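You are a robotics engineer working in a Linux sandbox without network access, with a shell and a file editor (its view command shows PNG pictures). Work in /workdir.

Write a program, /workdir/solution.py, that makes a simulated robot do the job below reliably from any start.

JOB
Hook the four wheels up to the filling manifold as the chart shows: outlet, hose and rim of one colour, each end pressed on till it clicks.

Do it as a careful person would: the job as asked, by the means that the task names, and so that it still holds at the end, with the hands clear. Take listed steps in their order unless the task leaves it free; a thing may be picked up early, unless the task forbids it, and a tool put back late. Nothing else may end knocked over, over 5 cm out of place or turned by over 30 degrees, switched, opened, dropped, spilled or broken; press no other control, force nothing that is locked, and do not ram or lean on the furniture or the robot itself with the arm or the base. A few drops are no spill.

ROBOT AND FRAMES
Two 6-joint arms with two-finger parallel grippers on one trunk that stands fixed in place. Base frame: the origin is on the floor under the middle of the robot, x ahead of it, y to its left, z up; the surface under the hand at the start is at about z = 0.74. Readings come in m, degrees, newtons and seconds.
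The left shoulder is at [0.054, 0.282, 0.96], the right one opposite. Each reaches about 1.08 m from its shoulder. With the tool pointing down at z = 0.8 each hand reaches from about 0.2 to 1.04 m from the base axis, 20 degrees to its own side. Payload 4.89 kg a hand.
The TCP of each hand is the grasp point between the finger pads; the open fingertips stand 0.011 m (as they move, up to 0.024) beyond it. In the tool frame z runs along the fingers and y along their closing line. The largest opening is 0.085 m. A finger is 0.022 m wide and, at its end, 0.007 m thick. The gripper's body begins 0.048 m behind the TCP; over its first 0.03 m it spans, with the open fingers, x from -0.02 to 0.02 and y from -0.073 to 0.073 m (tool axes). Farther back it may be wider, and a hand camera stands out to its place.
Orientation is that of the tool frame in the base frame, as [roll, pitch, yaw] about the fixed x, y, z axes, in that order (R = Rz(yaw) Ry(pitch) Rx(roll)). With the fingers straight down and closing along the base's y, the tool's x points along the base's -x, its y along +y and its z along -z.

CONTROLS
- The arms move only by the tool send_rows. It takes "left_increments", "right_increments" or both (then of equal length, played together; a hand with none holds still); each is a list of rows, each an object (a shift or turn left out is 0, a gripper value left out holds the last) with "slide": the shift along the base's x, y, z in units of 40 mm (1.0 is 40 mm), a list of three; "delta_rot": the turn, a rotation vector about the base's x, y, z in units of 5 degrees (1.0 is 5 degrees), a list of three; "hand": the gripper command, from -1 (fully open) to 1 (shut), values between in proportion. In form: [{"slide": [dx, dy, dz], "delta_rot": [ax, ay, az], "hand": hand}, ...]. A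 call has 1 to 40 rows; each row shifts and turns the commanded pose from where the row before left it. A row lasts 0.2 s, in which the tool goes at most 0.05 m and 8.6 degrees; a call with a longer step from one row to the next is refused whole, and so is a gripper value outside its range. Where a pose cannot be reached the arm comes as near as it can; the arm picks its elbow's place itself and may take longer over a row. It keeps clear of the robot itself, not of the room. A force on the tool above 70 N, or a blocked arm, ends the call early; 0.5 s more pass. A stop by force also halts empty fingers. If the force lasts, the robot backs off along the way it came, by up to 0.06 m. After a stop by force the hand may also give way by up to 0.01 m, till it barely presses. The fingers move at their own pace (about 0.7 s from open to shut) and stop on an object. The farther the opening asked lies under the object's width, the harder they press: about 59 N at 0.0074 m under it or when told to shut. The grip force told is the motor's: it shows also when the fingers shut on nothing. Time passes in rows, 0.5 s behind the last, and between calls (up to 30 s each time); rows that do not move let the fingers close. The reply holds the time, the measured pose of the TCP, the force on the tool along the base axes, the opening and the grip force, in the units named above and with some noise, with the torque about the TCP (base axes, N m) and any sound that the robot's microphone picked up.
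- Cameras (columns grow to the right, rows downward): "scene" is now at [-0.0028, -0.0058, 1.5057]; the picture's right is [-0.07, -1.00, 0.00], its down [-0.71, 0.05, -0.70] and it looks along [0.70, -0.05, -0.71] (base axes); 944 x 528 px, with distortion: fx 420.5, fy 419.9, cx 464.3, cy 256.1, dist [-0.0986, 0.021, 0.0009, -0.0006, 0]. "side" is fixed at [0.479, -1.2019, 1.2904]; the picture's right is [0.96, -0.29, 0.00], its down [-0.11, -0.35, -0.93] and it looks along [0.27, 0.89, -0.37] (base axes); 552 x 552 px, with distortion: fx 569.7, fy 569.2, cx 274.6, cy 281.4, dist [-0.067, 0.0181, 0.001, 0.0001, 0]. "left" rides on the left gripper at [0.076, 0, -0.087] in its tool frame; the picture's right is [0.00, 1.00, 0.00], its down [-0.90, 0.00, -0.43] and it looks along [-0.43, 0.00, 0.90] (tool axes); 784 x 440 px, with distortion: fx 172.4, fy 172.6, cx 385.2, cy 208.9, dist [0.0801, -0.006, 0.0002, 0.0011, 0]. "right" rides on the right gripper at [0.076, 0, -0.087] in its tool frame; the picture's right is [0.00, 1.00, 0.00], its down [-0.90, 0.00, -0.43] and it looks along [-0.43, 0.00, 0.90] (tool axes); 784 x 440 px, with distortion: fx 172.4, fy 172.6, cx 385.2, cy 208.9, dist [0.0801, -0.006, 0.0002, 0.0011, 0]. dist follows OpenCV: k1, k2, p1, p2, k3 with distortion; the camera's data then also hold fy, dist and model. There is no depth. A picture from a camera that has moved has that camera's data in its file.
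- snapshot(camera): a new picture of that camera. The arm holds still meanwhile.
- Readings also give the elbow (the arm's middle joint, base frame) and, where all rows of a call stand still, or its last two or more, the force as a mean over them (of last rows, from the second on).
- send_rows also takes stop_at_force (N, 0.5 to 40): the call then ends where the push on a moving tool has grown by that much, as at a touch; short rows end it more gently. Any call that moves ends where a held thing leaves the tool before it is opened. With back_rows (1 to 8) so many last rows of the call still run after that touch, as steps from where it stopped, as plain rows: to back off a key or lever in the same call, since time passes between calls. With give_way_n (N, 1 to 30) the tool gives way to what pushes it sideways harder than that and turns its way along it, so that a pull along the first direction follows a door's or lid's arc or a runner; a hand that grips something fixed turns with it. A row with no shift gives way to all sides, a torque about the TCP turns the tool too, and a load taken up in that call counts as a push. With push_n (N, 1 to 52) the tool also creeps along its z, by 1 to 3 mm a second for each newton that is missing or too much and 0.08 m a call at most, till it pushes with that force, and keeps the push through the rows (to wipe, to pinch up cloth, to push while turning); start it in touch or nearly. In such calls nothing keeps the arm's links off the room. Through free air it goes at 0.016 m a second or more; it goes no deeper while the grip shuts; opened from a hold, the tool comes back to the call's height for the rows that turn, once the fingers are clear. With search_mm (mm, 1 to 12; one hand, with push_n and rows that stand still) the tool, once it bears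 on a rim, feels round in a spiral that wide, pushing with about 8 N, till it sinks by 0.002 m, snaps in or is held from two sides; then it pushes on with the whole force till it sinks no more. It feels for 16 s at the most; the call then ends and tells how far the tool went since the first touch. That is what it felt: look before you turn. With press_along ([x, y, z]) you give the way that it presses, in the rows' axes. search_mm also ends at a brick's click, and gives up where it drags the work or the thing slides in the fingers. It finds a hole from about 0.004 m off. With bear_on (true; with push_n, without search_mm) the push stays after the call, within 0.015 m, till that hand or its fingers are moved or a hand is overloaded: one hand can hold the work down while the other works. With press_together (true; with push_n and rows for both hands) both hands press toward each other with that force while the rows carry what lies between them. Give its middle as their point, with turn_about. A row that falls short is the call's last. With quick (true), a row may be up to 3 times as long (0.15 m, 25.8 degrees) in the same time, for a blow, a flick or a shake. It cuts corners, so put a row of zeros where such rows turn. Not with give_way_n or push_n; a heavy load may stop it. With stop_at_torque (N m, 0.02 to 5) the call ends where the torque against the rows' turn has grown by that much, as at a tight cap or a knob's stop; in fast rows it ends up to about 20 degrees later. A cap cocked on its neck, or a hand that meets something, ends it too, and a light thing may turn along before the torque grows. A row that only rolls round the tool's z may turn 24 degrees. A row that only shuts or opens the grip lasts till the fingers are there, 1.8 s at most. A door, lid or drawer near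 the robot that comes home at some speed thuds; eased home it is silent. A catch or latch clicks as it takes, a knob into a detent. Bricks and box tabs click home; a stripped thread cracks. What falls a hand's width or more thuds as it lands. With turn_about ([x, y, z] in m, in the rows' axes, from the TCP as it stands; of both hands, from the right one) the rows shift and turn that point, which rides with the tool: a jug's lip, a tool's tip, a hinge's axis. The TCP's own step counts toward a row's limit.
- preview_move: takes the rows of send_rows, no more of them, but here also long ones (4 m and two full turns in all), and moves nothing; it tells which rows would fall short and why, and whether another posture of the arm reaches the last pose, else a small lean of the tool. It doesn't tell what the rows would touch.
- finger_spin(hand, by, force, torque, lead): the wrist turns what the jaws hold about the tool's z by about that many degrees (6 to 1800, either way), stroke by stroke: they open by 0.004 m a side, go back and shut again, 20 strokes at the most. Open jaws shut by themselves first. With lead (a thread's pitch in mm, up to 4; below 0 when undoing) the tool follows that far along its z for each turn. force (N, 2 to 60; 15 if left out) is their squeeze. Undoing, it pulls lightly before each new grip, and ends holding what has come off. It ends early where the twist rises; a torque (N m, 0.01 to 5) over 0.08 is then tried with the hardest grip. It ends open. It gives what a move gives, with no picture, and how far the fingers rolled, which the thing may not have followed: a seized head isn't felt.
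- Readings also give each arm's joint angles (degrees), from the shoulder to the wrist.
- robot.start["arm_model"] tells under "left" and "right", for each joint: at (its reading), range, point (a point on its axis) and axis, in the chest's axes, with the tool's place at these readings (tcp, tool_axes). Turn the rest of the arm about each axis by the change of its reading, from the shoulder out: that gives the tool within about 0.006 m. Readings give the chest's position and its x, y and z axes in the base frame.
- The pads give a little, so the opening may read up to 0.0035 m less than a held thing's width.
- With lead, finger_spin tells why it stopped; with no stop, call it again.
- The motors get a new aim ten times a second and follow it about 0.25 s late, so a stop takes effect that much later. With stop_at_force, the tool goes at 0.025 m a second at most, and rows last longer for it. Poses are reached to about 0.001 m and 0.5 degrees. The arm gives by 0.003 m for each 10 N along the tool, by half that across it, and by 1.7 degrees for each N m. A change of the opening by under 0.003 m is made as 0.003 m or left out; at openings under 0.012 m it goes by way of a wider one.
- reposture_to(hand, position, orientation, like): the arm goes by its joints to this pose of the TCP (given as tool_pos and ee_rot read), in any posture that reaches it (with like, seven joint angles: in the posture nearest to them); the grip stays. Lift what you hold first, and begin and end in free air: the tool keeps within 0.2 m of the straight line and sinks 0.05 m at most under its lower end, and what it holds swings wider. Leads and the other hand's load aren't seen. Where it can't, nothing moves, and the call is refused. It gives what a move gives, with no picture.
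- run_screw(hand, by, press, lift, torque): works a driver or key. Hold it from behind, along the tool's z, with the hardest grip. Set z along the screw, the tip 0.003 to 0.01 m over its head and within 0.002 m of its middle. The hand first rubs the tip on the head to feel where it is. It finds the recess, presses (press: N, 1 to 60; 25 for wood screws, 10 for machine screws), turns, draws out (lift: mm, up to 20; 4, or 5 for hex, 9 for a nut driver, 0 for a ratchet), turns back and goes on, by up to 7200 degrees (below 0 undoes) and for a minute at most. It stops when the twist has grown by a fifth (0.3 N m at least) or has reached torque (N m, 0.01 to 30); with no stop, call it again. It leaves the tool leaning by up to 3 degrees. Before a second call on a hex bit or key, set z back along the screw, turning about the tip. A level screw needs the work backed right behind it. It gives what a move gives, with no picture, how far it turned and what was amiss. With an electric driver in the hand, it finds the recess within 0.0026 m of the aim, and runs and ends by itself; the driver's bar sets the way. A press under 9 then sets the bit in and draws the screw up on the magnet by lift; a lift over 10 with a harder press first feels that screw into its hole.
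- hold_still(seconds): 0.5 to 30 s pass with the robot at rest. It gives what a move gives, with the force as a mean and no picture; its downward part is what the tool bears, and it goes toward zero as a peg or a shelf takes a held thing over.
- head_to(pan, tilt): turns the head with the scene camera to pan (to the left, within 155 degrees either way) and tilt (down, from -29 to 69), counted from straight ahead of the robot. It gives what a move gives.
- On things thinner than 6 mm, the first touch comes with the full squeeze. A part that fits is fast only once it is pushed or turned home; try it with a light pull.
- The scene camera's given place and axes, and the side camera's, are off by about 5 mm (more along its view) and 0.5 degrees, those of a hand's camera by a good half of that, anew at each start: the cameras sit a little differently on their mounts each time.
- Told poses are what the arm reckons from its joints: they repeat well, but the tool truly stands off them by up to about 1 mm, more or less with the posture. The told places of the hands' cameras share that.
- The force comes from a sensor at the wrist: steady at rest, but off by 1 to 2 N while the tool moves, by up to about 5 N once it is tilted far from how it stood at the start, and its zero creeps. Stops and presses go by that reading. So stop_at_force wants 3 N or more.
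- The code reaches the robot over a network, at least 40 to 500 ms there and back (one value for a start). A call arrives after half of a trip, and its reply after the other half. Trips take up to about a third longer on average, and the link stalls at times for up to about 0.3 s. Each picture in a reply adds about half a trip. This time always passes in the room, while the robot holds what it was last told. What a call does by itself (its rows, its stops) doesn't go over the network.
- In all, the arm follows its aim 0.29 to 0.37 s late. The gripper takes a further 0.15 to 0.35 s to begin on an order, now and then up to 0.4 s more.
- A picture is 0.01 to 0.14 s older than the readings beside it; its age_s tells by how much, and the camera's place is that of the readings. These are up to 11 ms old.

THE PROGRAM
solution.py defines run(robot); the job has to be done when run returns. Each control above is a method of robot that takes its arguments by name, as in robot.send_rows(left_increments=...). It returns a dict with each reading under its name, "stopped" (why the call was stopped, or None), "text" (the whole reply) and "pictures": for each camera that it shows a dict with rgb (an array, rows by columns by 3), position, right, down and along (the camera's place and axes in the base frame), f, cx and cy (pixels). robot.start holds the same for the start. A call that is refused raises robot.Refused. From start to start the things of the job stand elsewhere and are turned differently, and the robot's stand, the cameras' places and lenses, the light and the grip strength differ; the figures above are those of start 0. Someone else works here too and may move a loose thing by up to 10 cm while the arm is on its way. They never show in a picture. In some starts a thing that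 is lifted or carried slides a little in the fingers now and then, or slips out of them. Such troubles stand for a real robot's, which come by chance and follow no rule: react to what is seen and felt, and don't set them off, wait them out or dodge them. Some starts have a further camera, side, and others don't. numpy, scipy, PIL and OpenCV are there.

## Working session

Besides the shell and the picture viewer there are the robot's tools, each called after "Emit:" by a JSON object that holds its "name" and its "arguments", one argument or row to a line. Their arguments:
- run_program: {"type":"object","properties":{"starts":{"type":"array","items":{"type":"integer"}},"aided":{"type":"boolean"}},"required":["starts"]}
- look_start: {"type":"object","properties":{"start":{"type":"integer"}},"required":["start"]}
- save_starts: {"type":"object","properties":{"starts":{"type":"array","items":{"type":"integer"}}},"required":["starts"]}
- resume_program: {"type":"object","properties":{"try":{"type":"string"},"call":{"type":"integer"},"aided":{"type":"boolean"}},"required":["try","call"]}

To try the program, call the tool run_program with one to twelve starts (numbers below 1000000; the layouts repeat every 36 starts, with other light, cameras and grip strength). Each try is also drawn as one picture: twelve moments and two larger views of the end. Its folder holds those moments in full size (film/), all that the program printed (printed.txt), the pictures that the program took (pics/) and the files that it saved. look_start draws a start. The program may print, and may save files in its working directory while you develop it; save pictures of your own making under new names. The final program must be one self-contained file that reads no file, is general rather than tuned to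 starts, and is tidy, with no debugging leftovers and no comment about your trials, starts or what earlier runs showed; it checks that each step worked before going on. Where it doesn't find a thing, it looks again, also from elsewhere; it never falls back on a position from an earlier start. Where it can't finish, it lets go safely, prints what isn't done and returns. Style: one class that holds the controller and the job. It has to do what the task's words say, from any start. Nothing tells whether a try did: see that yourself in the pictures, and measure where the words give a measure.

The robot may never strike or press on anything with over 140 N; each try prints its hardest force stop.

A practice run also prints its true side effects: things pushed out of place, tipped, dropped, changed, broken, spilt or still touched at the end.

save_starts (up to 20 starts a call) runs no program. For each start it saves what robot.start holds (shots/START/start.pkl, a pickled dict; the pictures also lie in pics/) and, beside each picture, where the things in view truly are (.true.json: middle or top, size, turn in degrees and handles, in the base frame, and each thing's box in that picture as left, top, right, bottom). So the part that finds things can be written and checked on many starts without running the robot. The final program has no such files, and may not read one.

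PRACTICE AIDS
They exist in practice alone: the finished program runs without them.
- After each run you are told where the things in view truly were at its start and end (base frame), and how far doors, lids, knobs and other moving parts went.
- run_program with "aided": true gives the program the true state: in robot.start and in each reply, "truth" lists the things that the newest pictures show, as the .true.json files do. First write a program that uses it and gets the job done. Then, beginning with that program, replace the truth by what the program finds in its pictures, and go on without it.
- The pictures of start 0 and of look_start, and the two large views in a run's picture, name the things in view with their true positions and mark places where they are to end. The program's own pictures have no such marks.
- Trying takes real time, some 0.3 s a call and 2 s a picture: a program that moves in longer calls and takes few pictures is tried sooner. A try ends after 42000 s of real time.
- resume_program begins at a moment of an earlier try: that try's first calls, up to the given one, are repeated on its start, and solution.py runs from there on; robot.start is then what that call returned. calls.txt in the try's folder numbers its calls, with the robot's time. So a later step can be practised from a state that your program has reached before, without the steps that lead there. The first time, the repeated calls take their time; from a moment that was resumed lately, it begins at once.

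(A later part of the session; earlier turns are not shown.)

```bash
cd /workdir && ls && wc -l src/* && cat runs/022_start48/log.txt 2>/dev/null | tail -40; cat tmp/h_piv.py
```

```text
build.sh
pics
runs
shots
solution.py
src
start0
tmp
  156 src/a_head.py
  183 src/b_vision.py
  110 src/c_find.py
  277 src/c_find2.py
   64 src/d_arm.py
  458 src/e_plan.py
  409 src/f_job.py
 1657 total
   #1 snap right
   #2 snap scene
   #3 snap left
TRUTH lined {'name': 'red hose plug', 'centre': [0.797, 0.077, 0.89], 'size': [0.018, 0.018, 0.058], 'yaw': -17.0, 'tilt': 7, 'foot_top_z': [0.859, 0.92]} pose [0.7892 0.087  0.9039] [ 0.4538 -0.5439 -0.7059] in tool [ 0.0009 -0.0004  0.0188] 0.0194
   #4 r t110 6  [0.7895, 0.088, 0.8552] F [-1.1, -0.8, 0.7] w 0.0194  
   #5 snap right
   #6 snap scene
   #7 snap left
TRUTH over {'name': 'red hose plug', 'centre': [0.798, 0.078, 0.841], 'size': [0.018, 0.018, 0.058], 'yaw': -17.0, 'tilt': 7, 'foot_top_z': [0.811, 0.871]} pose [0.7895 0.088  0.8552] [ 0.4538 -0.5439 -0.7059] in tool [0.0008 0.0001 0.0193] 0.0194
   #8 r t114 9 {'stop_at_force': 8} [0.7892, 0.088, 0.851] F [-0.7, -0.5, 2.0] w 0.0194 stopped in row 6 (right hand): the force on the tool changed 
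   #9 snap right
   #10 snap scene
   #11 snap left
TRUTH touch {'name': 'red hose plug', 'centre': [0.797, 0.078, 0.837], 'size': [0.018, 0.018, 0.058], 'yaw': -17.0, 'tilt': 7, 'foot_top_z': [0.807, 0.867]} pose [0.7892 0.088  0.851 ] [ 0.4538 -0.5439 -0.7059] in tool [ 0.001  -0.0004  0.0189] 0.0194
   #12 r t124 5 {'push_n': 10, 'search_mm': 5, 'press_along': [-0.0, -0.0, -1.0]} [0.786, 0.0964, 0.8373] F [-1.8, -0.8, 1.9] w 0.0182 stopped in row 5 (right hand): it sank and bears again, or i ['the right tool went since the first touch: [-0.0031, 0.0084, -0.0137]']
stopped in row 5 (right hand): it sank and bears again, or is held from two sides; the commanded pose is now the measured one .099]
right joints allow a turn about the tool's z of: [80.0, -260.0]
the right tool went since the first touch: [-0.0031, 0.0084, -0.0137]
chest position: [0.0, -0.0, 0.9598]
chest axes: [[1.0, 0.0, 0.0001], [0.0, 1.0, 0.0], [-0.0001, 0.0, 1.0]]
head pan, tilt: [4.7, 46.5]
stopped in row 5 (right hand): it sank and bears again, or is held from two sides; the commanded pose is now the measured one
   #13 snap right
   #14 snap scene
   #15 snap left
TRUTH searched {'name': 'red hose plug', 'centre': [0.794, 0.087, 0.823], 'size': [0.018, 0.018, 0.058], 'yaw': -11.0, 'tilt': 10, 'foot_top_z': [0.792, 0.854]} pose [0.786  0.0964 0.8373] [ 0.4578 -0.5343 -0.7106] in tool [ 0.0013 -0.0001  0.0188] 0.0182
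real 50.11772608757019 cpu 0.790394095

def _run(robot):
    job = WheelHookUp.__new__(WheelHookUp); job.robot = robot; job.reading = robot.start; job.snaps = 0
    hand = 'right'; name = 'red hose plug'
    def show(tag):
        r = robot.snapshot(camera=hand); robot.snapshot(camera='side' if 'side' in robot.start['pictures'] else 'scene'); robot.snapshot(camera='left')
        t = robot.truth.get(name); p, R = job.pose(hand)
        LOG('TRUTH', tag, t, 'pose', p, R[:, 2], 'in tool', (np.array(t['centre']) - p) @ R, job.width(hand))
    show('lined')
    p, R = job.pose(hand)
    job.go(hand, (np.array([0.7893, 0.0877, 0.8553]), R), step=0.012); show('over')
    job.go(hand, (np.array([0.7893, 0.0877, 0.8403]), R), step=0.002, stop_at_force=8); show('touch')
    job.send({hand: [{}] * 5}, push_n=10, search_mm=5, press_along=DOWN.tolist()); LOG(job.reading['stopped'], job.reading['text'][-400:]); show('searched')
```

```bash
cd /workdir && cat src/a_head* src/d_arm*
```

```text
"""Hooks four wheels up to a filling manifold: outlet, hose and rim of one colour.

The hand cameras find the outlets, the valves and the hose ends by fitting their known shapes to
pictures from several places. Each end is taken with the tool leaning against its axis, stood
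upright over its socket and pressed on until it is heard to snap.
"""
from collections import Counter
from functools import lru_cache
from itertools import permutations, product
from types import SimpleNamespace as Record

import cv2
import numpy as np
from scipy.ndimage import gaussian_filter1d, map_coordinates
from scipy.optimize import least_squares
from scipy.sparse.csgraph import connected_components, dijkstra, minimum_spanning_tree
from scipy.spatial import cKDTree
from scipy.spatial.transform import Rotation

UP = np.array([0.0, 0.0, 1.0])
DOWN = -UP
SIDE = {"left": 1, "right": -1}

# Paint: hue in degrees, hue tolerance as a slope, chroma of the pure paint.
PAINT = {"red": (1, 0.25, 0.60), "yellow": (47, 0.22, 0.62), "green": (138, 0.25, 0.50), "blue": (222, 0.11, 0.54)}

# Sizes of the work, in metres.
TABLE = 0.74
TYRE_RADIUS, TYRE_TOP = 0.081, TABLE + 0.046
RIM_RADIUS, RIM_TOP = 0.060, TABLE + 0.042
VALVE_OFFSET, VALVE_TOP = 0.034, TABLE + 0.078
STEM_LENGTH = 0.056
OUTLET_PITCH, OUTLET_TOP = 0.05, TABLE + 0.068
GRIP_WIDTH, FERRULE_WIDTH, HOSE_WIDTH = 0.018, 0.0104, 0.007

# Hose ends, along their axis from the middle of the coloured grip: parts as (from, to, radius,
# material), the tip, the shoulder between grip and ferrule, the grip's height once it is seated,
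# and the depth to which a firm push takes the tip only inside its socket.
FITTING = {
    "plug": Record(tip=0.0355, shoulder=-0.0125, seated=OUTLET_TOP + 0.0205, entry=0.0055, parts=[
        (-0.032, -0.023, 0.0038, "paint"), (-0.023, -0.0125, 0.0052, "steel"), (-0.0125, 0.0125, 0.0092, "paint"),
        (0.0125, 0.0205, 0.0083, "steel"), (0.0205, 0.0355, 0.0036, "steel")]),
    "chuck": Record(tip=0.0225, shoulder=-0.0105, seated=VALVE_TOP + 0.013, entry=0.0018, parts=[
        (-0.03, -0.021, 0.0038, "paint"), (-0.021, -0.0105, 0.0052, "steel"), (-0.0105, 0.0105, 0.0092, "paint"),
        (0.0105, 0.022, 0.0085, "brass")]),
}
ENDS = list(product(PAINT, FITTING))
INNER_HOSE, OUTER_HOSE = 0.30, 0.44

CARRY = TABLE + 0.165
GOOD_FIT = 0.45
APPROACH = 0.055
OPEN, LET_GO = 0.085, 0.032
ROW_SHIFT, ROW_TURN = 0.035, 8.0

# The hand camera as built, in the tool frame: its place and its right, down and along axes.
CAMERA_PLACE = np.array([0.0757, 0.0, -0.0862])
CAMERA_AXES = np.array([[0, 1, 0], [-0.9027, 0, -0.4303], [-0.4303, 0, 0.9027]])

# Straight edges of the open gripper's outline on its +y side, in the tool frame.
GRIPPER_EDGES = np.array([
    [[0.00778, 0.04354, 0.01196], [0.0081, 0.04946, 0.01183]],
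    [[-0.00638, 0.04298, 0.01178], [0.00586, 0.04308, 0.01202]],
    [[-0.01325, 0.04381, -0.0227], [-0.01355, 0.04411, 0.00785]],
    [[0.0181, 0.02117, -0.05858], [0.01787, 0.03015, -0.0481]],
    [[0.00801, 0.00914, -0.04697], [0.00794, 0.01521, -0.04693]],
    [[0.00486, 0.00182, -0.04693], [0.00758, 0.00732, -0.04695]],
    [[0.00838, 0.05089, 0.01009], [0.00842, 0.0509, 0.00493]],
])


# ---------------------------------------------------------------- geometry

def unit(v):
    v = np.asarray(v, float)
    return v / max(np.linalg.norm(v), 1e-12)


def level(azimuth):
    """The horizontal unit vector at an azimuth in degrees."""
    return np.array([np.cos(np.radians(azimuth)), np.sin(np.radians(azimuth)), 0.0])


def azimuth_of(v):
    return np.degrees(np.arctan2(v[1], v[0]))


def wrap(angle):
    return (angle + 180) % 360 - 180


def turn(axis, degrees):
    return Rotation.from_rotvec(unit(axis) * np.radians(degrees)).as_matrix()


def frame(z, toward_x):
    """The rotation with this z axis whose x axis lies as near as it can to toward_x."""
    z = unit(z)
    x = unit(toward_x - z * (z @ toward_x))
    return np.column_stack([x, np.cross(z, x), z])


def across(axis):
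    """Two unit vectors square to the axis; the first is the one that points most upward."""
    return frame(axis, UP if abs(axis[2]) < 0.999 else level(0)).T[:2]


def at_height(point, z):
    return np.array([point[0], point[1], z])


CIRCLE = np.column_stack([np.cos(np.arange(16) * np.pi / 8), np.sin(np.arange(16) * np.pi / 8)])
DIRECTIONS = np.array([np.sqrt(1 - z * z) * level(137.508 * i) + z * UP for i, z in enumerate(np.linspace(-1, 1, 500))])


def cone(origin, axis, start, end, radius, end_radius=None):
    """Points on both end circles of a round part."""
    ring = 1.013 * CIRCLE @ across(axis)
    return np.vstack([origin + axis * start + ring * radius, origin + axis * end + ring * (end_radius or radius)])


def finger_reach(opening):
    """How far the fingertips stand beyond the TCP."""
    return 0.024 - 0.013 * (max(opening - 0.01, 0) / 0.075) ** 2


def gripper_blocks(opening):
    """The gripper as blocks in the tool frame, each (z, x from, x to, y from, y to) at both its ends."""
    w, tip = opening / 2, finger_reach(opening)
    knee = -0.068 - 0.6 * (0.024 - tip)
    finger = [
        [(tip, -0.011, 0.011, w, w + 0.007), (tip - 0.0375, -0.011, 0.011, w, w + 0.007)],
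        [(tip - 0.007, -0.009, 0.009, w + 0.005, w + 0.012), (tip - 0.042, -0.011, 0.011, w + 0.005, w + 0.015)],
        [(tip - 0.041, -0.014, 0.014, w, w + 0.032), (knee, -0.014, 0.014, 0.03, 0.069 + 0.05 * w)],
        [(tip - 0.043, -0.0195, 0.0195, w, w + 0.014), (-0.062, -0.0195, 0.0195, 0.007, 0.03)],
        [(knee, -0.014, 0.014, 0.03, 0.069), (-0.095, -0.014, 0.014, 0.03, 0.045 + 0.5 * w)],
    ]
    mirrored = [[(z, x0, x1, -y1, -y0) for z, x0, x1, y0, y1 in block] for block in finger]
    return finger + mirrored + [
        [(-0.048, -0.014, 0.014, -0.022, 0.022), (-0.092, -0.022, 0.022, -0.04, 0.04)],
        [(-0.092, -0.036, 0.036, -0.036, 0.036), (-0.16, -0.036, 0.036, -0.036, 0.036)],
        [(-0.08, -0.061, -0.035, -0.019, 0.019), (-0.126, -0.061, -0.035, -0.019, 0.019)],
        [(-0.08, 0.068, 0.092, -0.021, 0.021), (-0.12, 0.04, 0.102, -0.021, 0.021)],
    ]


def block_points(block, spacing):
    """A grid of points through a block."""
    ends = np.array(block)
    counts = [int(size / spacing) + 2 for size in
              (np.ptp(ends[:, 0]), np.max(ends[:, 2] - ends[:, 1]), np.max(ends[:, 4] - ends[:, 3]))]
    s, u, v = (g.ravel() for g in np.meshgrid(*(np.linspace(0, 1, n) for n in counts)))
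    z, x0, x1, y0, y1 = (ends[0] + s[:, None] * (ends[1] - ends[0])).T
    return np.column_stack([x0 + u * (x1 - x0), y0 + v * (y1 - y0), z])



# ---------------------------------------------------------------- the arms

def leaning(azimuth, lean):
    """The tool pointing down with its camera looking toward an azimuth, leaning that way by some degrees."""
    return turn(UP, azimuth) @ turn((0, 1, 0), -lean) @ np.diag([-1.0, 1.0, -1.0])


def posture(hand, position, rotation):
    """The arm at a pose: its wrist angles, the middles of its wrist joints and the reach it has to spare."""
    side, z = SIDE[hand], rotation[:, 2]
    last = position - 0.2418 * z
    from_base = last - (0.06, 0.42 * side, 0.96)
    heading = azimuth_of(from_base) + side * np.degrees(np.arcsin(min(0.134 / np.hypot(*from_base[:2]), 1)))
    ahead, left = level(heading), level(heading + 90)
    link = unit(np.cross(z, left))
    middle = last - 0.1 * link
    span = np.hypot((from_base - 0.1 * link) @ ahead, middle[2] - 0.96)
    angles = np.degrees([np.radians(heading), np.arctan2(link[2], link @ ahead), np.arcsin(z @ left),
                         np.arctan2(np.cross(link, rotation[:, 0]) @ z, -link @ rotation[:, 0])])
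    return Record(angles=angles, joints=np.array([last, middle, middle + 0.127 * side * left]), spare=0.817 - span)


def wrist_rotation(angles):
    """The tool's rotation at the wrist angles that posture gives."""
    heading, pitch, sway, roll = angles
    return (Rotation.from_euler("ZYX", [heading, -pitch, sway], degrees=True).as_matrix()
            @ turn(UP, roll) @ np.diag([-1.0, 1.0, -1.0]))


def reachable(hand, position, rotation, spare=0.012):
    arm = posture(hand, position, rotation)
    _, pitch, sway, roll = np.abs(arm.angles)
    return arm.spare > spare and pitch < 95 and sway < 72 and roll < 168


def within_reach(hand, pose):
    """The pose, drawn in toward the shoulder as far as the arm's reach asks."""
    position, rotation = pose
    inward = unit(np.array([0.06, 0.42 * SIDE[hand], position[2]]) - position)
    for _ in range(60):
        if posture(hand, position, rotation).spare > 0.014:
            break
        position = position + 0.01 * inward
    return position, rotation


def between(hand, start, end, step):
    """Poses from one to another, a row apart, with the wrist's joints turning evenly."""
    first, last = posture(hand, *start).angles, posture(hand, *end).angles
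    count = 1 + int(max(np.linalg.norm(end[0] - start[0]) / step, np.abs(last - first).sum() / ROW_TURN))
    return [(start[0] + (end[0] - start[0]) * part, wrist_rotation(first + (last - first) * part))
            for part in np.arange(1, count + 1) / count]


def rows_through(poses):
    return [{"slide": ((p1 - p0) / 0.04).tolist(),
             "delta_rot": (Rotation.from_matrix(r1 @ r0.T).as_rotvec(degrees=True) / 5).tolist()}
            for (p0, r0), (p1, r1) in zip(poses, poses[1:])]


def grip_value(opening):
    return float(np.interp(opening, [0, 0.0195, 0.0405, OPEN], [1, 0.55, 0.05, -1]))
```

```bash
cd /workdir && cat src/f_job*
```

```text
# ---------------------------------------------------------------- the job

class WheelHookUp:
    """Drives the robot through the job: look over the table, put one hose end on, look again."""

    STATIONS = [((0.55, 0.22), 25), ((0.69, 0.14), 15), ((0.82, 0.22), -5), ((0.74, 0.45), 5)]
    FURTHER_STATIONS = [((0.82, 0.4), -10), ((0.77, 0.13), 0), ((0.62, 0.36), 25)]
    PARKING = ((0.52, 0.66), 0)
    MOST_STEPS = 30

    def __init__(self, robot):
        self.robot = robot
        self.reading = robot.start
        self.mounts = {}
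        self.told_places = {}
        for hand in SIDE:
            picture = robot.start["pictures"][hand]
            self.told_places[hand] = (picture["position"] - self.pose(hand)[0]) @ tool_rotation(picture)
        self.scene = Record(manifold=None, wheels={}, sockets={}, on=set(), hoses={}, ends={})
        self.pressed = set()
        self.stuck = {}
        self.snaps = 0
        self.setbacks = Counter()
        self.random = np.random.default_rng(0)

    # ---- moving and feeling

    def pose(self, hand):
        return (np.array(self.reading[hand + "_tool_pos"]),
                Rotation.from_euler("xyz", self.reading[hand + "_ee_rot"], degrees=True).as_matrix())

    def height(self, hand):
        return self.reading[hand + "_tool_pos"][2]

    def width(self, hand):
        return self.reading[hand + "_gripper_width"]

    def force(self, hand):
        return np.array(self.reading.get(hand + "_mean force", self.reading[hand + "_force"]))

    def force_at_rest(self, hand):
        self.send({hand: [{}] * 3})
        return self.force(hand)

    def send(self, rows, **options):
        """Plays rows, given by hand, and tells whether they ran to their end."""
        count = max(map(len, rows.values()))
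        for first in range(0, count, 40):
            part = {hand + "_increments": (own + [{}] * (count - len(own)))[first:first + 40] for hand, own in rows.items()}
            self.reading = self.robot.send_rows(**part, **options)
            self.snaps += "snap" in self.reading["text"]
            if self.reading["stopped"]:
                return False
        return True

    def rows_to(self, hand, poses, step=ROW_SHIFT, opening=None):
        path = [self.pose(hand)]
        for pose in poses:
            path += between(hand, path[-1], pose, step)
        rows = rows_through(path) + [{}]
        if opening is not None:
            rows[0]["hand"] = grip_value(opening)
        return rows

    def go(self, hand, *poses, step=ROW_SHIFT, opening=None, **options):
        return self.send({hand: self.rows_to(hand, poses, step, opening)}, **options)

    def shift(self, hand, offset):
        """Moves the hand's aim by a small offset, whatever it presses on."""
        count = 1 + int(np.linalg.norm(offset) / 0.005)
        return self.send({hand: [{"slide": (offset / count / 0.04).tolist()}] * count + [{}] * 3})

    def grip(self, hand, opening):
        self.send({hand: [{"hand": grip_value(opening)}]})

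    def holds(self, plan):
        return abs(self.width(plan.hand) - (HOSE_WIDTH - 0.001 if plan.fit.kind == "hose" else GRIP_WIDTH + 0.001)) < 0.0028

    def travel_height(self):
        """A height for the hands that is clear of the arches of the hoses."""
        finished = [colour for colour in PAINT if all((colour, kind) in self.scene.on for kind in FITTING)]
        return TABLE + 0.28 + 0.08 * any(hose_length(self.scene, colour) == OUTER_HOSE for colour in finished)

    def aloft(self, hand, pose):
        return within_reach(hand, (at_height(pose[0], max(self.travel_height(), pose[0][2])), pose[1]))

    def go_both(self, place, lean):
        """Takes the open hands to a place and its mirror image at travelling height."""
        poses = {hand: self.aloft(hand, (np.array([place[0], place[1] * side, 0]), leaning(0, lean))) for hand, side in SIDE.items()}
        self.send({hand: self.rows_to(hand, [pose], opening=OPEN) for hand, pose in poses.items()})

    def withdraw(self, hand):
        """Lifts the empty hand out of the work, slipping aside if a hose has caught on it, and takes it to its own side."""
        for limit, azimuth in product((5, 10), (180, 90 * SIDE[hand], -90 * SIDE[hand], 0)):
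            if self.go(hand, self.aloft(hand, self.pose(hand)), stop_at_force=limit):
                break
            self.go(hand, moved(self.pose(hand), 0.03 * DOWN + 0.07 * level(azimuth)), stop_at_force=limit)
        self.go(hand, self.aloft(hand, (np.array([0.68, 0.22 * SIDE[hand], 0]), leaning(0, 15))))

    # ---- looking

    def picture(self, hand):
        return self.robot.snapshot(camera=hand)["pictures"][hand]

    def look(self, hand):
        return make_view(self.picture(hand), self.mounts[hand], self.told_places[hand], self.width(hand))

    def look_round(self, stations):
        """The views of both hands from some stations, which shift a little once something has gone amiss."""
        pictures = {hand: [] for hand in SIDE}
        for place, lean in stations:
            aside = self.random.uniform((-0.05, -0.01), (0.01, 0.05)) if any(self.setbacks.values()) else 0
            self.go_both(np.array(place) + aside, lean)
            for hand in SIDE:
                pictures[hand].append(self.picture(hand))
        self.mounts = self.mounts or {hand: camera_mount(pictures[hand]) for hand in SIDE}
        return [make_view(picture, self.mounts[hand], self.told_places[hand], OPEN) for hand in SIDE for picture in pictures[hand]]

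    def survey(self):
        """Looks over the table, from further places if anything is missing, and tells whether the sockets were found."""
        views = []
        for stations in (self.STATIONS, self.FURTHER_STATIONS):
            views += self.look_round(stations)
            found = self.find_sockets(views)
            if found and self.find_hoses(views):
                break
        self.go_both(*self.PARKING)
        return found

    def find_sockets(self, views):
        scene = self.scene
        for colour in PAINT:
            wheel = find_wheel(views, colour)
            valve = None if wheel is None else find_valve(views, colour, wheel)
            if valve is None:
                return False
            scene.wheels[colour], scene.sockets[colour, "chuck"] = wheel, valve
        scene.manifold = scene.manifold or find_manifold(views, scene.wheels)
        if scene.manifold:
            scene.sockets.update({(colour, "plug"): top for colour, top in scene.manifold.outlets.items()})
        return scene.manifold is not None

    def find_hoses(self, views):
        """Traces the hoses and tells whether every end shows: on where it was pressed on, and loose otherwise."""
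        scene = self.scene
        scene.on, scene.ends = {end for end in self.pressed if not is_bare(views, scene, *end)}, {}
        for colour in sorted(PAINT, key=lambda colour: colour == "yellow"):
            points, thickness = trace_hose(views, scene, colour)
            scene.hoses[colour] = thinned(points)
            scene.ends.update({(colour, fit.kind): fit for fit in find_fittings(views, scene, colour, points, thickness)})
        return scene.on == self.pressed and len(scene.on) + len(scene.ends) == len(ENDS)

    # ---- handling a hose

    def take(self, plan):
        """Grips a hose end or a piece of hose and gives its pose in the tool, or None with the hand open again."""
        hand, fit, grasp = plan.hand, plan.fit, plan.grasp
        before = moved(grasp.pose, -APPROACH * grasp.inward)
        self.go(hand, self.aloft(hand, self.pose(hand)), self.aloft(hand, before), opening=grasp.opening)
        if self.go(hand, before, step=0.015) and self.go(hand, moved(grasp.pose, -0.022 * grasp.inward), stop_at_force=6):
            near = fit if fit.kind == "hose" else refit(self.look(hand), self.scene, fit)
            if near and np.linalg.norm(near.middle - fit.middle) < 0.006:
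                offset = near.middle - fit.middle
                aim = moved(grasp.pose, (offset - grasp.inward * (offset @ grasp.inward)) * (1, 1, 0))
                self.go(hand, aim, step=0.004, stop_at_force=7)
                if np.linalg.norm(self.pose(hand)[0] - aim[0]) < 0.003:
                    self.grip(hand, 0.002 * (fit.kind == "hose"))
                    if self.holds(plan):
                        held = in_tool(self.pose(hand), near)
                        held.middle[1], held.axis = 0, unit(held.axis * (1, 0, 1))
                        return held
                    self.grip(hand, grasp.opening)
        self.go(hand, before, step=0.015)
        return None

    def carry(self, plan, way_out=()):
        """Lifts what is held and brings it near its place, minding the pull of a hose that lies or is on."""
        hand = plan.hand
        tied = {} if anchor_of(self.scene, plan.fit.colour) is None else {"stop_at_force": 9}
        return (self.go(hand, *way_out, *plan.lift, stop_at_force=7) and self.holds(plan)
                and self.go(hand, *plan.carry, step=0.018, **tied) and self.holds(plan))

    def set_down(self, hand, pose):
        """Lowers what is held to a pose, or until it touches, and lets go of it."""
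        self.go(hand, pose, stop_at_force=4)
        self.grip(hand, LET_GO)
        self.go(hand, moved(self.pose(hand), 0.04 * UP), step=0.01)

    def retrace(self, plan):
        """Takes what is held back along the way it came and lets go of it there."""
        way = [moved(plan.grasp.pose, -0.02 * plan.grasp.inward + 0.01 * UP)] + plan.lift + plan.carry
        passed = np.argmin([np.linalg.norm(pose[0] - self.pose(plan.hand)[0]) for pose in way])
        self.go(plan.hand, *way[:max(passed, 1)][::-1], stop_at_force=9)
        self.set_down(plan.hand, moved(plan.grasp.pose, 0.003 * UP))

    def give_back(self, plan, held):
        """Lays a hose whose end did not go on out on the table again, or only opens the hand if the end is lost."""
        hand, scene, pose = plan.hand, self.scene, self.pose(plan.hand)
        if not self.holds(plan):
            self.grip(hand, LET_GO)
            return
        piece = Record(colour=plan.fit.colour, kind=plan.fit.kind, middle=placed(pose, held.middle), beyond=0.012)
        grasp = Record(pose=pose, held=held, slant=plan.grasp.slant, cost=0)
        back = cheapest(scene, laying_plans(scene, hand, piece, grasp, layings_of(scene, piece, plan.landing)))
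        if back and self.carry(back):
            self.set_down(hand, back.goal)
        else:
            self.retrace(plan)

    def line_up(self, plan, held):
        """Looks at the held end and its socket from just over it. Gives the end's pose in the tool, or None."""
        hand, scene, colour, kind = plan.hand, self.scene, plan.fit.colour, plan.fit.kind
        azimuth, views = plan.seating.azimuth, []
        for aside in ((0.025, -0.025) if kind == "chuck" else (0,)):
            place = at_height(scene.sockets[colour, kind] + aside * level(azimuth + 90), CARRY - 0.01)
            if not (self.go(hand, holding(held, place, azimuth), step=0.012) and self.holds(plan)):
                return None
            views.append(self.look(hand))
        if kind == "chuck" and not self.sight_valve(views, colour, level(azimuth)):
            return None
        return held_pose(views[-1], plan.fit, held)

    def sight_valve(self, views, colour, ahead):
        """Corrects a valve's place by close views, which tell little of its distance. False if its wheel has moved."""
        wheel = find_wheel(views, colour)
        valve = None if wheel is None else find_valve(views, colour, wheel)
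        if valve is None:
            return False
        offset = valve - self.scene.sockets[colour, "chuck"]
        self.scene.sockets[colour, "chuck"] = valve - ahead * np.clip(offset @ ahead, -0.005, 0.005)
        if np.linalg.norm(offset) > 0.015:
            self.scene.wheels[colour] = wheel
            return False
        return True

    def press_on(self, plan, held):
        """Sets the held end into its socket, feeling for it if need be, and presses. Tells whether it went in."""
        hand, end, fitting = plan.hand, (plan.fit.colour, plan.fit.kind), FITTING[plan.fit.kind]
        position, rotation = holding(held, seated_middle(self.scene, *end), plan.seating.azimuth)
        tip = held.middle + fitting.tip * held.axis
        seat, mouth = position[2], (self.scene.sockets[end] - rotation @ tip)[2]
        if not (self.go(hand, (at_height(position, mouth + 0.03), rotation), step=0.012)
                and self.go(hand, (at_height(position, mouth + 0.004), rotation), stop_at_force=5)):
            return False
        free, snaps = self.force_at_rest(hand), self.snaps
        self.go(hand, (position + 0.002 * UP, rotation), step=0.002, stop_at_force=8)
        if self.height(hand) > mouth - 0.0016:
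            self.send({hand: [{}] * 5}, push_n=10, search_mm=5, press_along=DOWN.tolist())
            self.send({hand: self.rows_to(hand, [(placed(self.pose(hand), tip) - rotation @ tip, rotation)]) + [{}] * 2})
        beside = self.height(hand) < mouth - 0.0115
        inside = (not beside and self.press_down(hand, free, snaps, seat, 18) > 18
                  and self.height(hand) < mouth - fitting.entry)
        if inside or self.snaps > snaps:
            self.press_down(hand, free, snaps, seat, 48)
            self.pressed.add(end)
            self.stuck[end] = plan.seating.azimuth
        if self.snaps > snaps:
            del self.stuck[end]
        self.ease_off(hand, free)
        if inside or self.snaps > snaps:
            return True
        self.go(hand, (at_height(self.pose(hand)[0], mouth + 0.03), rotation), step=0.003, stop_at_force=5)
        return False

    def press_down(self, hand, free, snaps, seat, limit):
        """Presses ever harder, with no force sideways, until firmly past a snap, to a limit, or past the seat.

        The force on the free tool and the snaps heard so far are given. Gives the last push.
        """
        for _ in range(25):
            load = self.force(hand) - free
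            if load[2] > (min(limit, 24) if self.snaps > snaps else limit) or self.height(hand) < seat - 0.003:
                break
            self.shift(hand, 0.003 * DOWN + 0.0002 * load * (1, 1, 0))
        return load[2]

    def ease_off(self, hand, free):
        for _ in range(6):
            load = self.force(hand) - free
            if np.linalg.norm(load) < 3:
                break
            self.shift(hand, load * (0.0002, 0.0002, 0.0005))

    def leave(self, plan):
        """Lets go of a seated end and backs out from under its hose."""
        hand, back = plan.hand, -level(plan.seating.azimuth)
        self.grip(hand, LET_GO)
        pose = self.pose(hand)
        self.go(hand, moved(pose, 0.04 * back + 0.015 * UP), moved(pose, 0.07 * back + 0.08 * UP), stop_at_force=8)

    # ---- the job

    def luck(self, task):
        """A source of random extra costs, so that a task that went amiss is tried in another way."""
        return lambda: self.random.uniform(0, min(self.setbacks[task], 3))

    def next_plan(self):
        """What to do next: reseat an end that is stuck, or else the task with the best rank and the cheapest plan."""
        scene = self.scene
        for end, azimuth in self.stuck.items():
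            plan = end in scene.on and self.setbacks[end] < 5 and reseat_plan(scene, *end, azimuth, self.luck(end))
            if plan:
                return plan
        best = Record(rank=np.inf, plan=None)
        for rank, task in sorted((rank + self.setbacks[task] * (2 + self.setbacks[task]), task)
                                 for task, rank in ranked_tasks(scene).items()):
            if rank < best.rank:
                plan = (press_plan(scene, scene.ends[task], self.luck(task)) if task in scene.ends
                        else shift_plan(scene, task[0], self.luck(task)))
                if plan and rank + plan.cost < best.rank:
                    best = Record(rank=rank + plan.cost, plan=plan)
        return best.plan

    def lay_anew(self, plan):
        """Takes a hose by a piece and lays it out straight. As no end is put on by that, it tells False."""
        if self.take(plan):
            if self.carry(plan, [moved(plan.grasp.pose, -0.03 * plan.grasp.inward + 0.01 * UP)]):
                self.set_down(plan.hand, plan.goal)
            elif self.holds(plan):
                self.retrace(plan)
        return False

    def put_on(self, plan):
        """Takes a hose end and presses it on. Tells whether it went into its socket.

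        An end that misses its socket may have turned between the pads, so the next tries allow for that.
        """
        held = self.take(plan)
        if not held:
            return False
        if not self.carry(plan, [moved(plan.grasp.pose, -0.03 * plan.grasp.inward + 0.01 * UP)]):
            if self.holds(plan):
                self.retrace(plan)
            return False
        for pivot in (0, 7, -7, 0):
            seen = self.line_up(plan, held)
            if not seen:
                break
            held = seen
            if self.press_on(plan, pivoted(held, pivot)):
                self.leave(plan)
                return True
        self.give_back(plan, held)
        return False

    def take_ferrule(self, plan):
        """Closes the pads on a standing end's ferrule, going higher or lower if they meet its grip or its hose."""
        for _ in range(3):
            self.grip(plan.hand, 0.002)
            too_wide = self.width(plan.hand) - FERRULE_WIDTH
            if abs(too_wide) < 0.0025:
                return True
            self.grip(plan.hand, LET_GO)
            self.shift(plan.hand, 0.003 * np.sign(too_wide) * UP)
        return False

    def reseat(self, plan):
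        """Grips an end that is stuck short of its snap by its ferrule and presses harder. Tells whether it snapped."""
        hand, end, seated = plan.hand, (plan.fit.colour, plan.fit.kind), plan.seating.way[0]
        pose, snaps = moved(seated, 0.005 * UP), self.snaps
        before = moved(pose, 0.01 * UP - APPROACH * level(plan.seating.azimuth))
        self.stuck[end] = plan.seating.azimuth
        self.go(hand, self.aloft(hand, before), opening=plan.opening)
        if self.go(hand, before, pose, stop_at_force=6):
            free = self.force_at_rest(hand)
            if self.take_ferrule(plan):
                self.press_down(hand, free, snaps, seated[0][2], 58)
                self.ease_off(hand, free)
            self.leave(plan)
        if self.snaps > snaps:
            del self.stuck[end]
        return end not in self.stuck

    def step(self, plan):
        """Carries a plan out and takes the hand away empty."""
        hand, task = plan.hand, (plan.fit.colour, plan.fit.kind)
        action = self.reseat if task in self.scene.on else self.put_on if task in ENDS else self.lay_anew
        try:
            self.setbacks[task] += not action(plan)
        except self.robot.Refused as refusal:
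            print("A move was refused:", refusal)
            self.setbacks[task] += 1
            if 0.004 < self.width(hand) < LET_GO - 0.01:
                self.set_down(hand, (at_height(self.pose(hand)[0], TABLE + 0.04), self.pose(hand)[1]))
        if self.width(hand) < LET_GO - 0.01:
            self.grip(hand, LET_GO)
        self.withdraw(hand)

    def missing(self):
        return [end for end in ENDS if end not in self.scene.on or end in self.stuck]

    def work(self):
        """Looks and acts by turns until every end is on, or until nothing more can be found to do."""
        for steps_left in range(self.MOST_STEPS, -1, -1):
            found = self.survey()
            if not self.missing():
                return
            plan = found and steps_left and self.next_plan()
            self.setbacks["survey"] = 0 if plan else self.setbacks["survey"] + 1
            if plan:
                self.step(plan)
            elif self.setbacks["survey"] > 5:
                break
        print("Not done: these hose ends are not clicked on: " + ", ".join(" ".join(end) for end in self.missing()))


def run(robot):
    WheelHookUp(robot).work()
```

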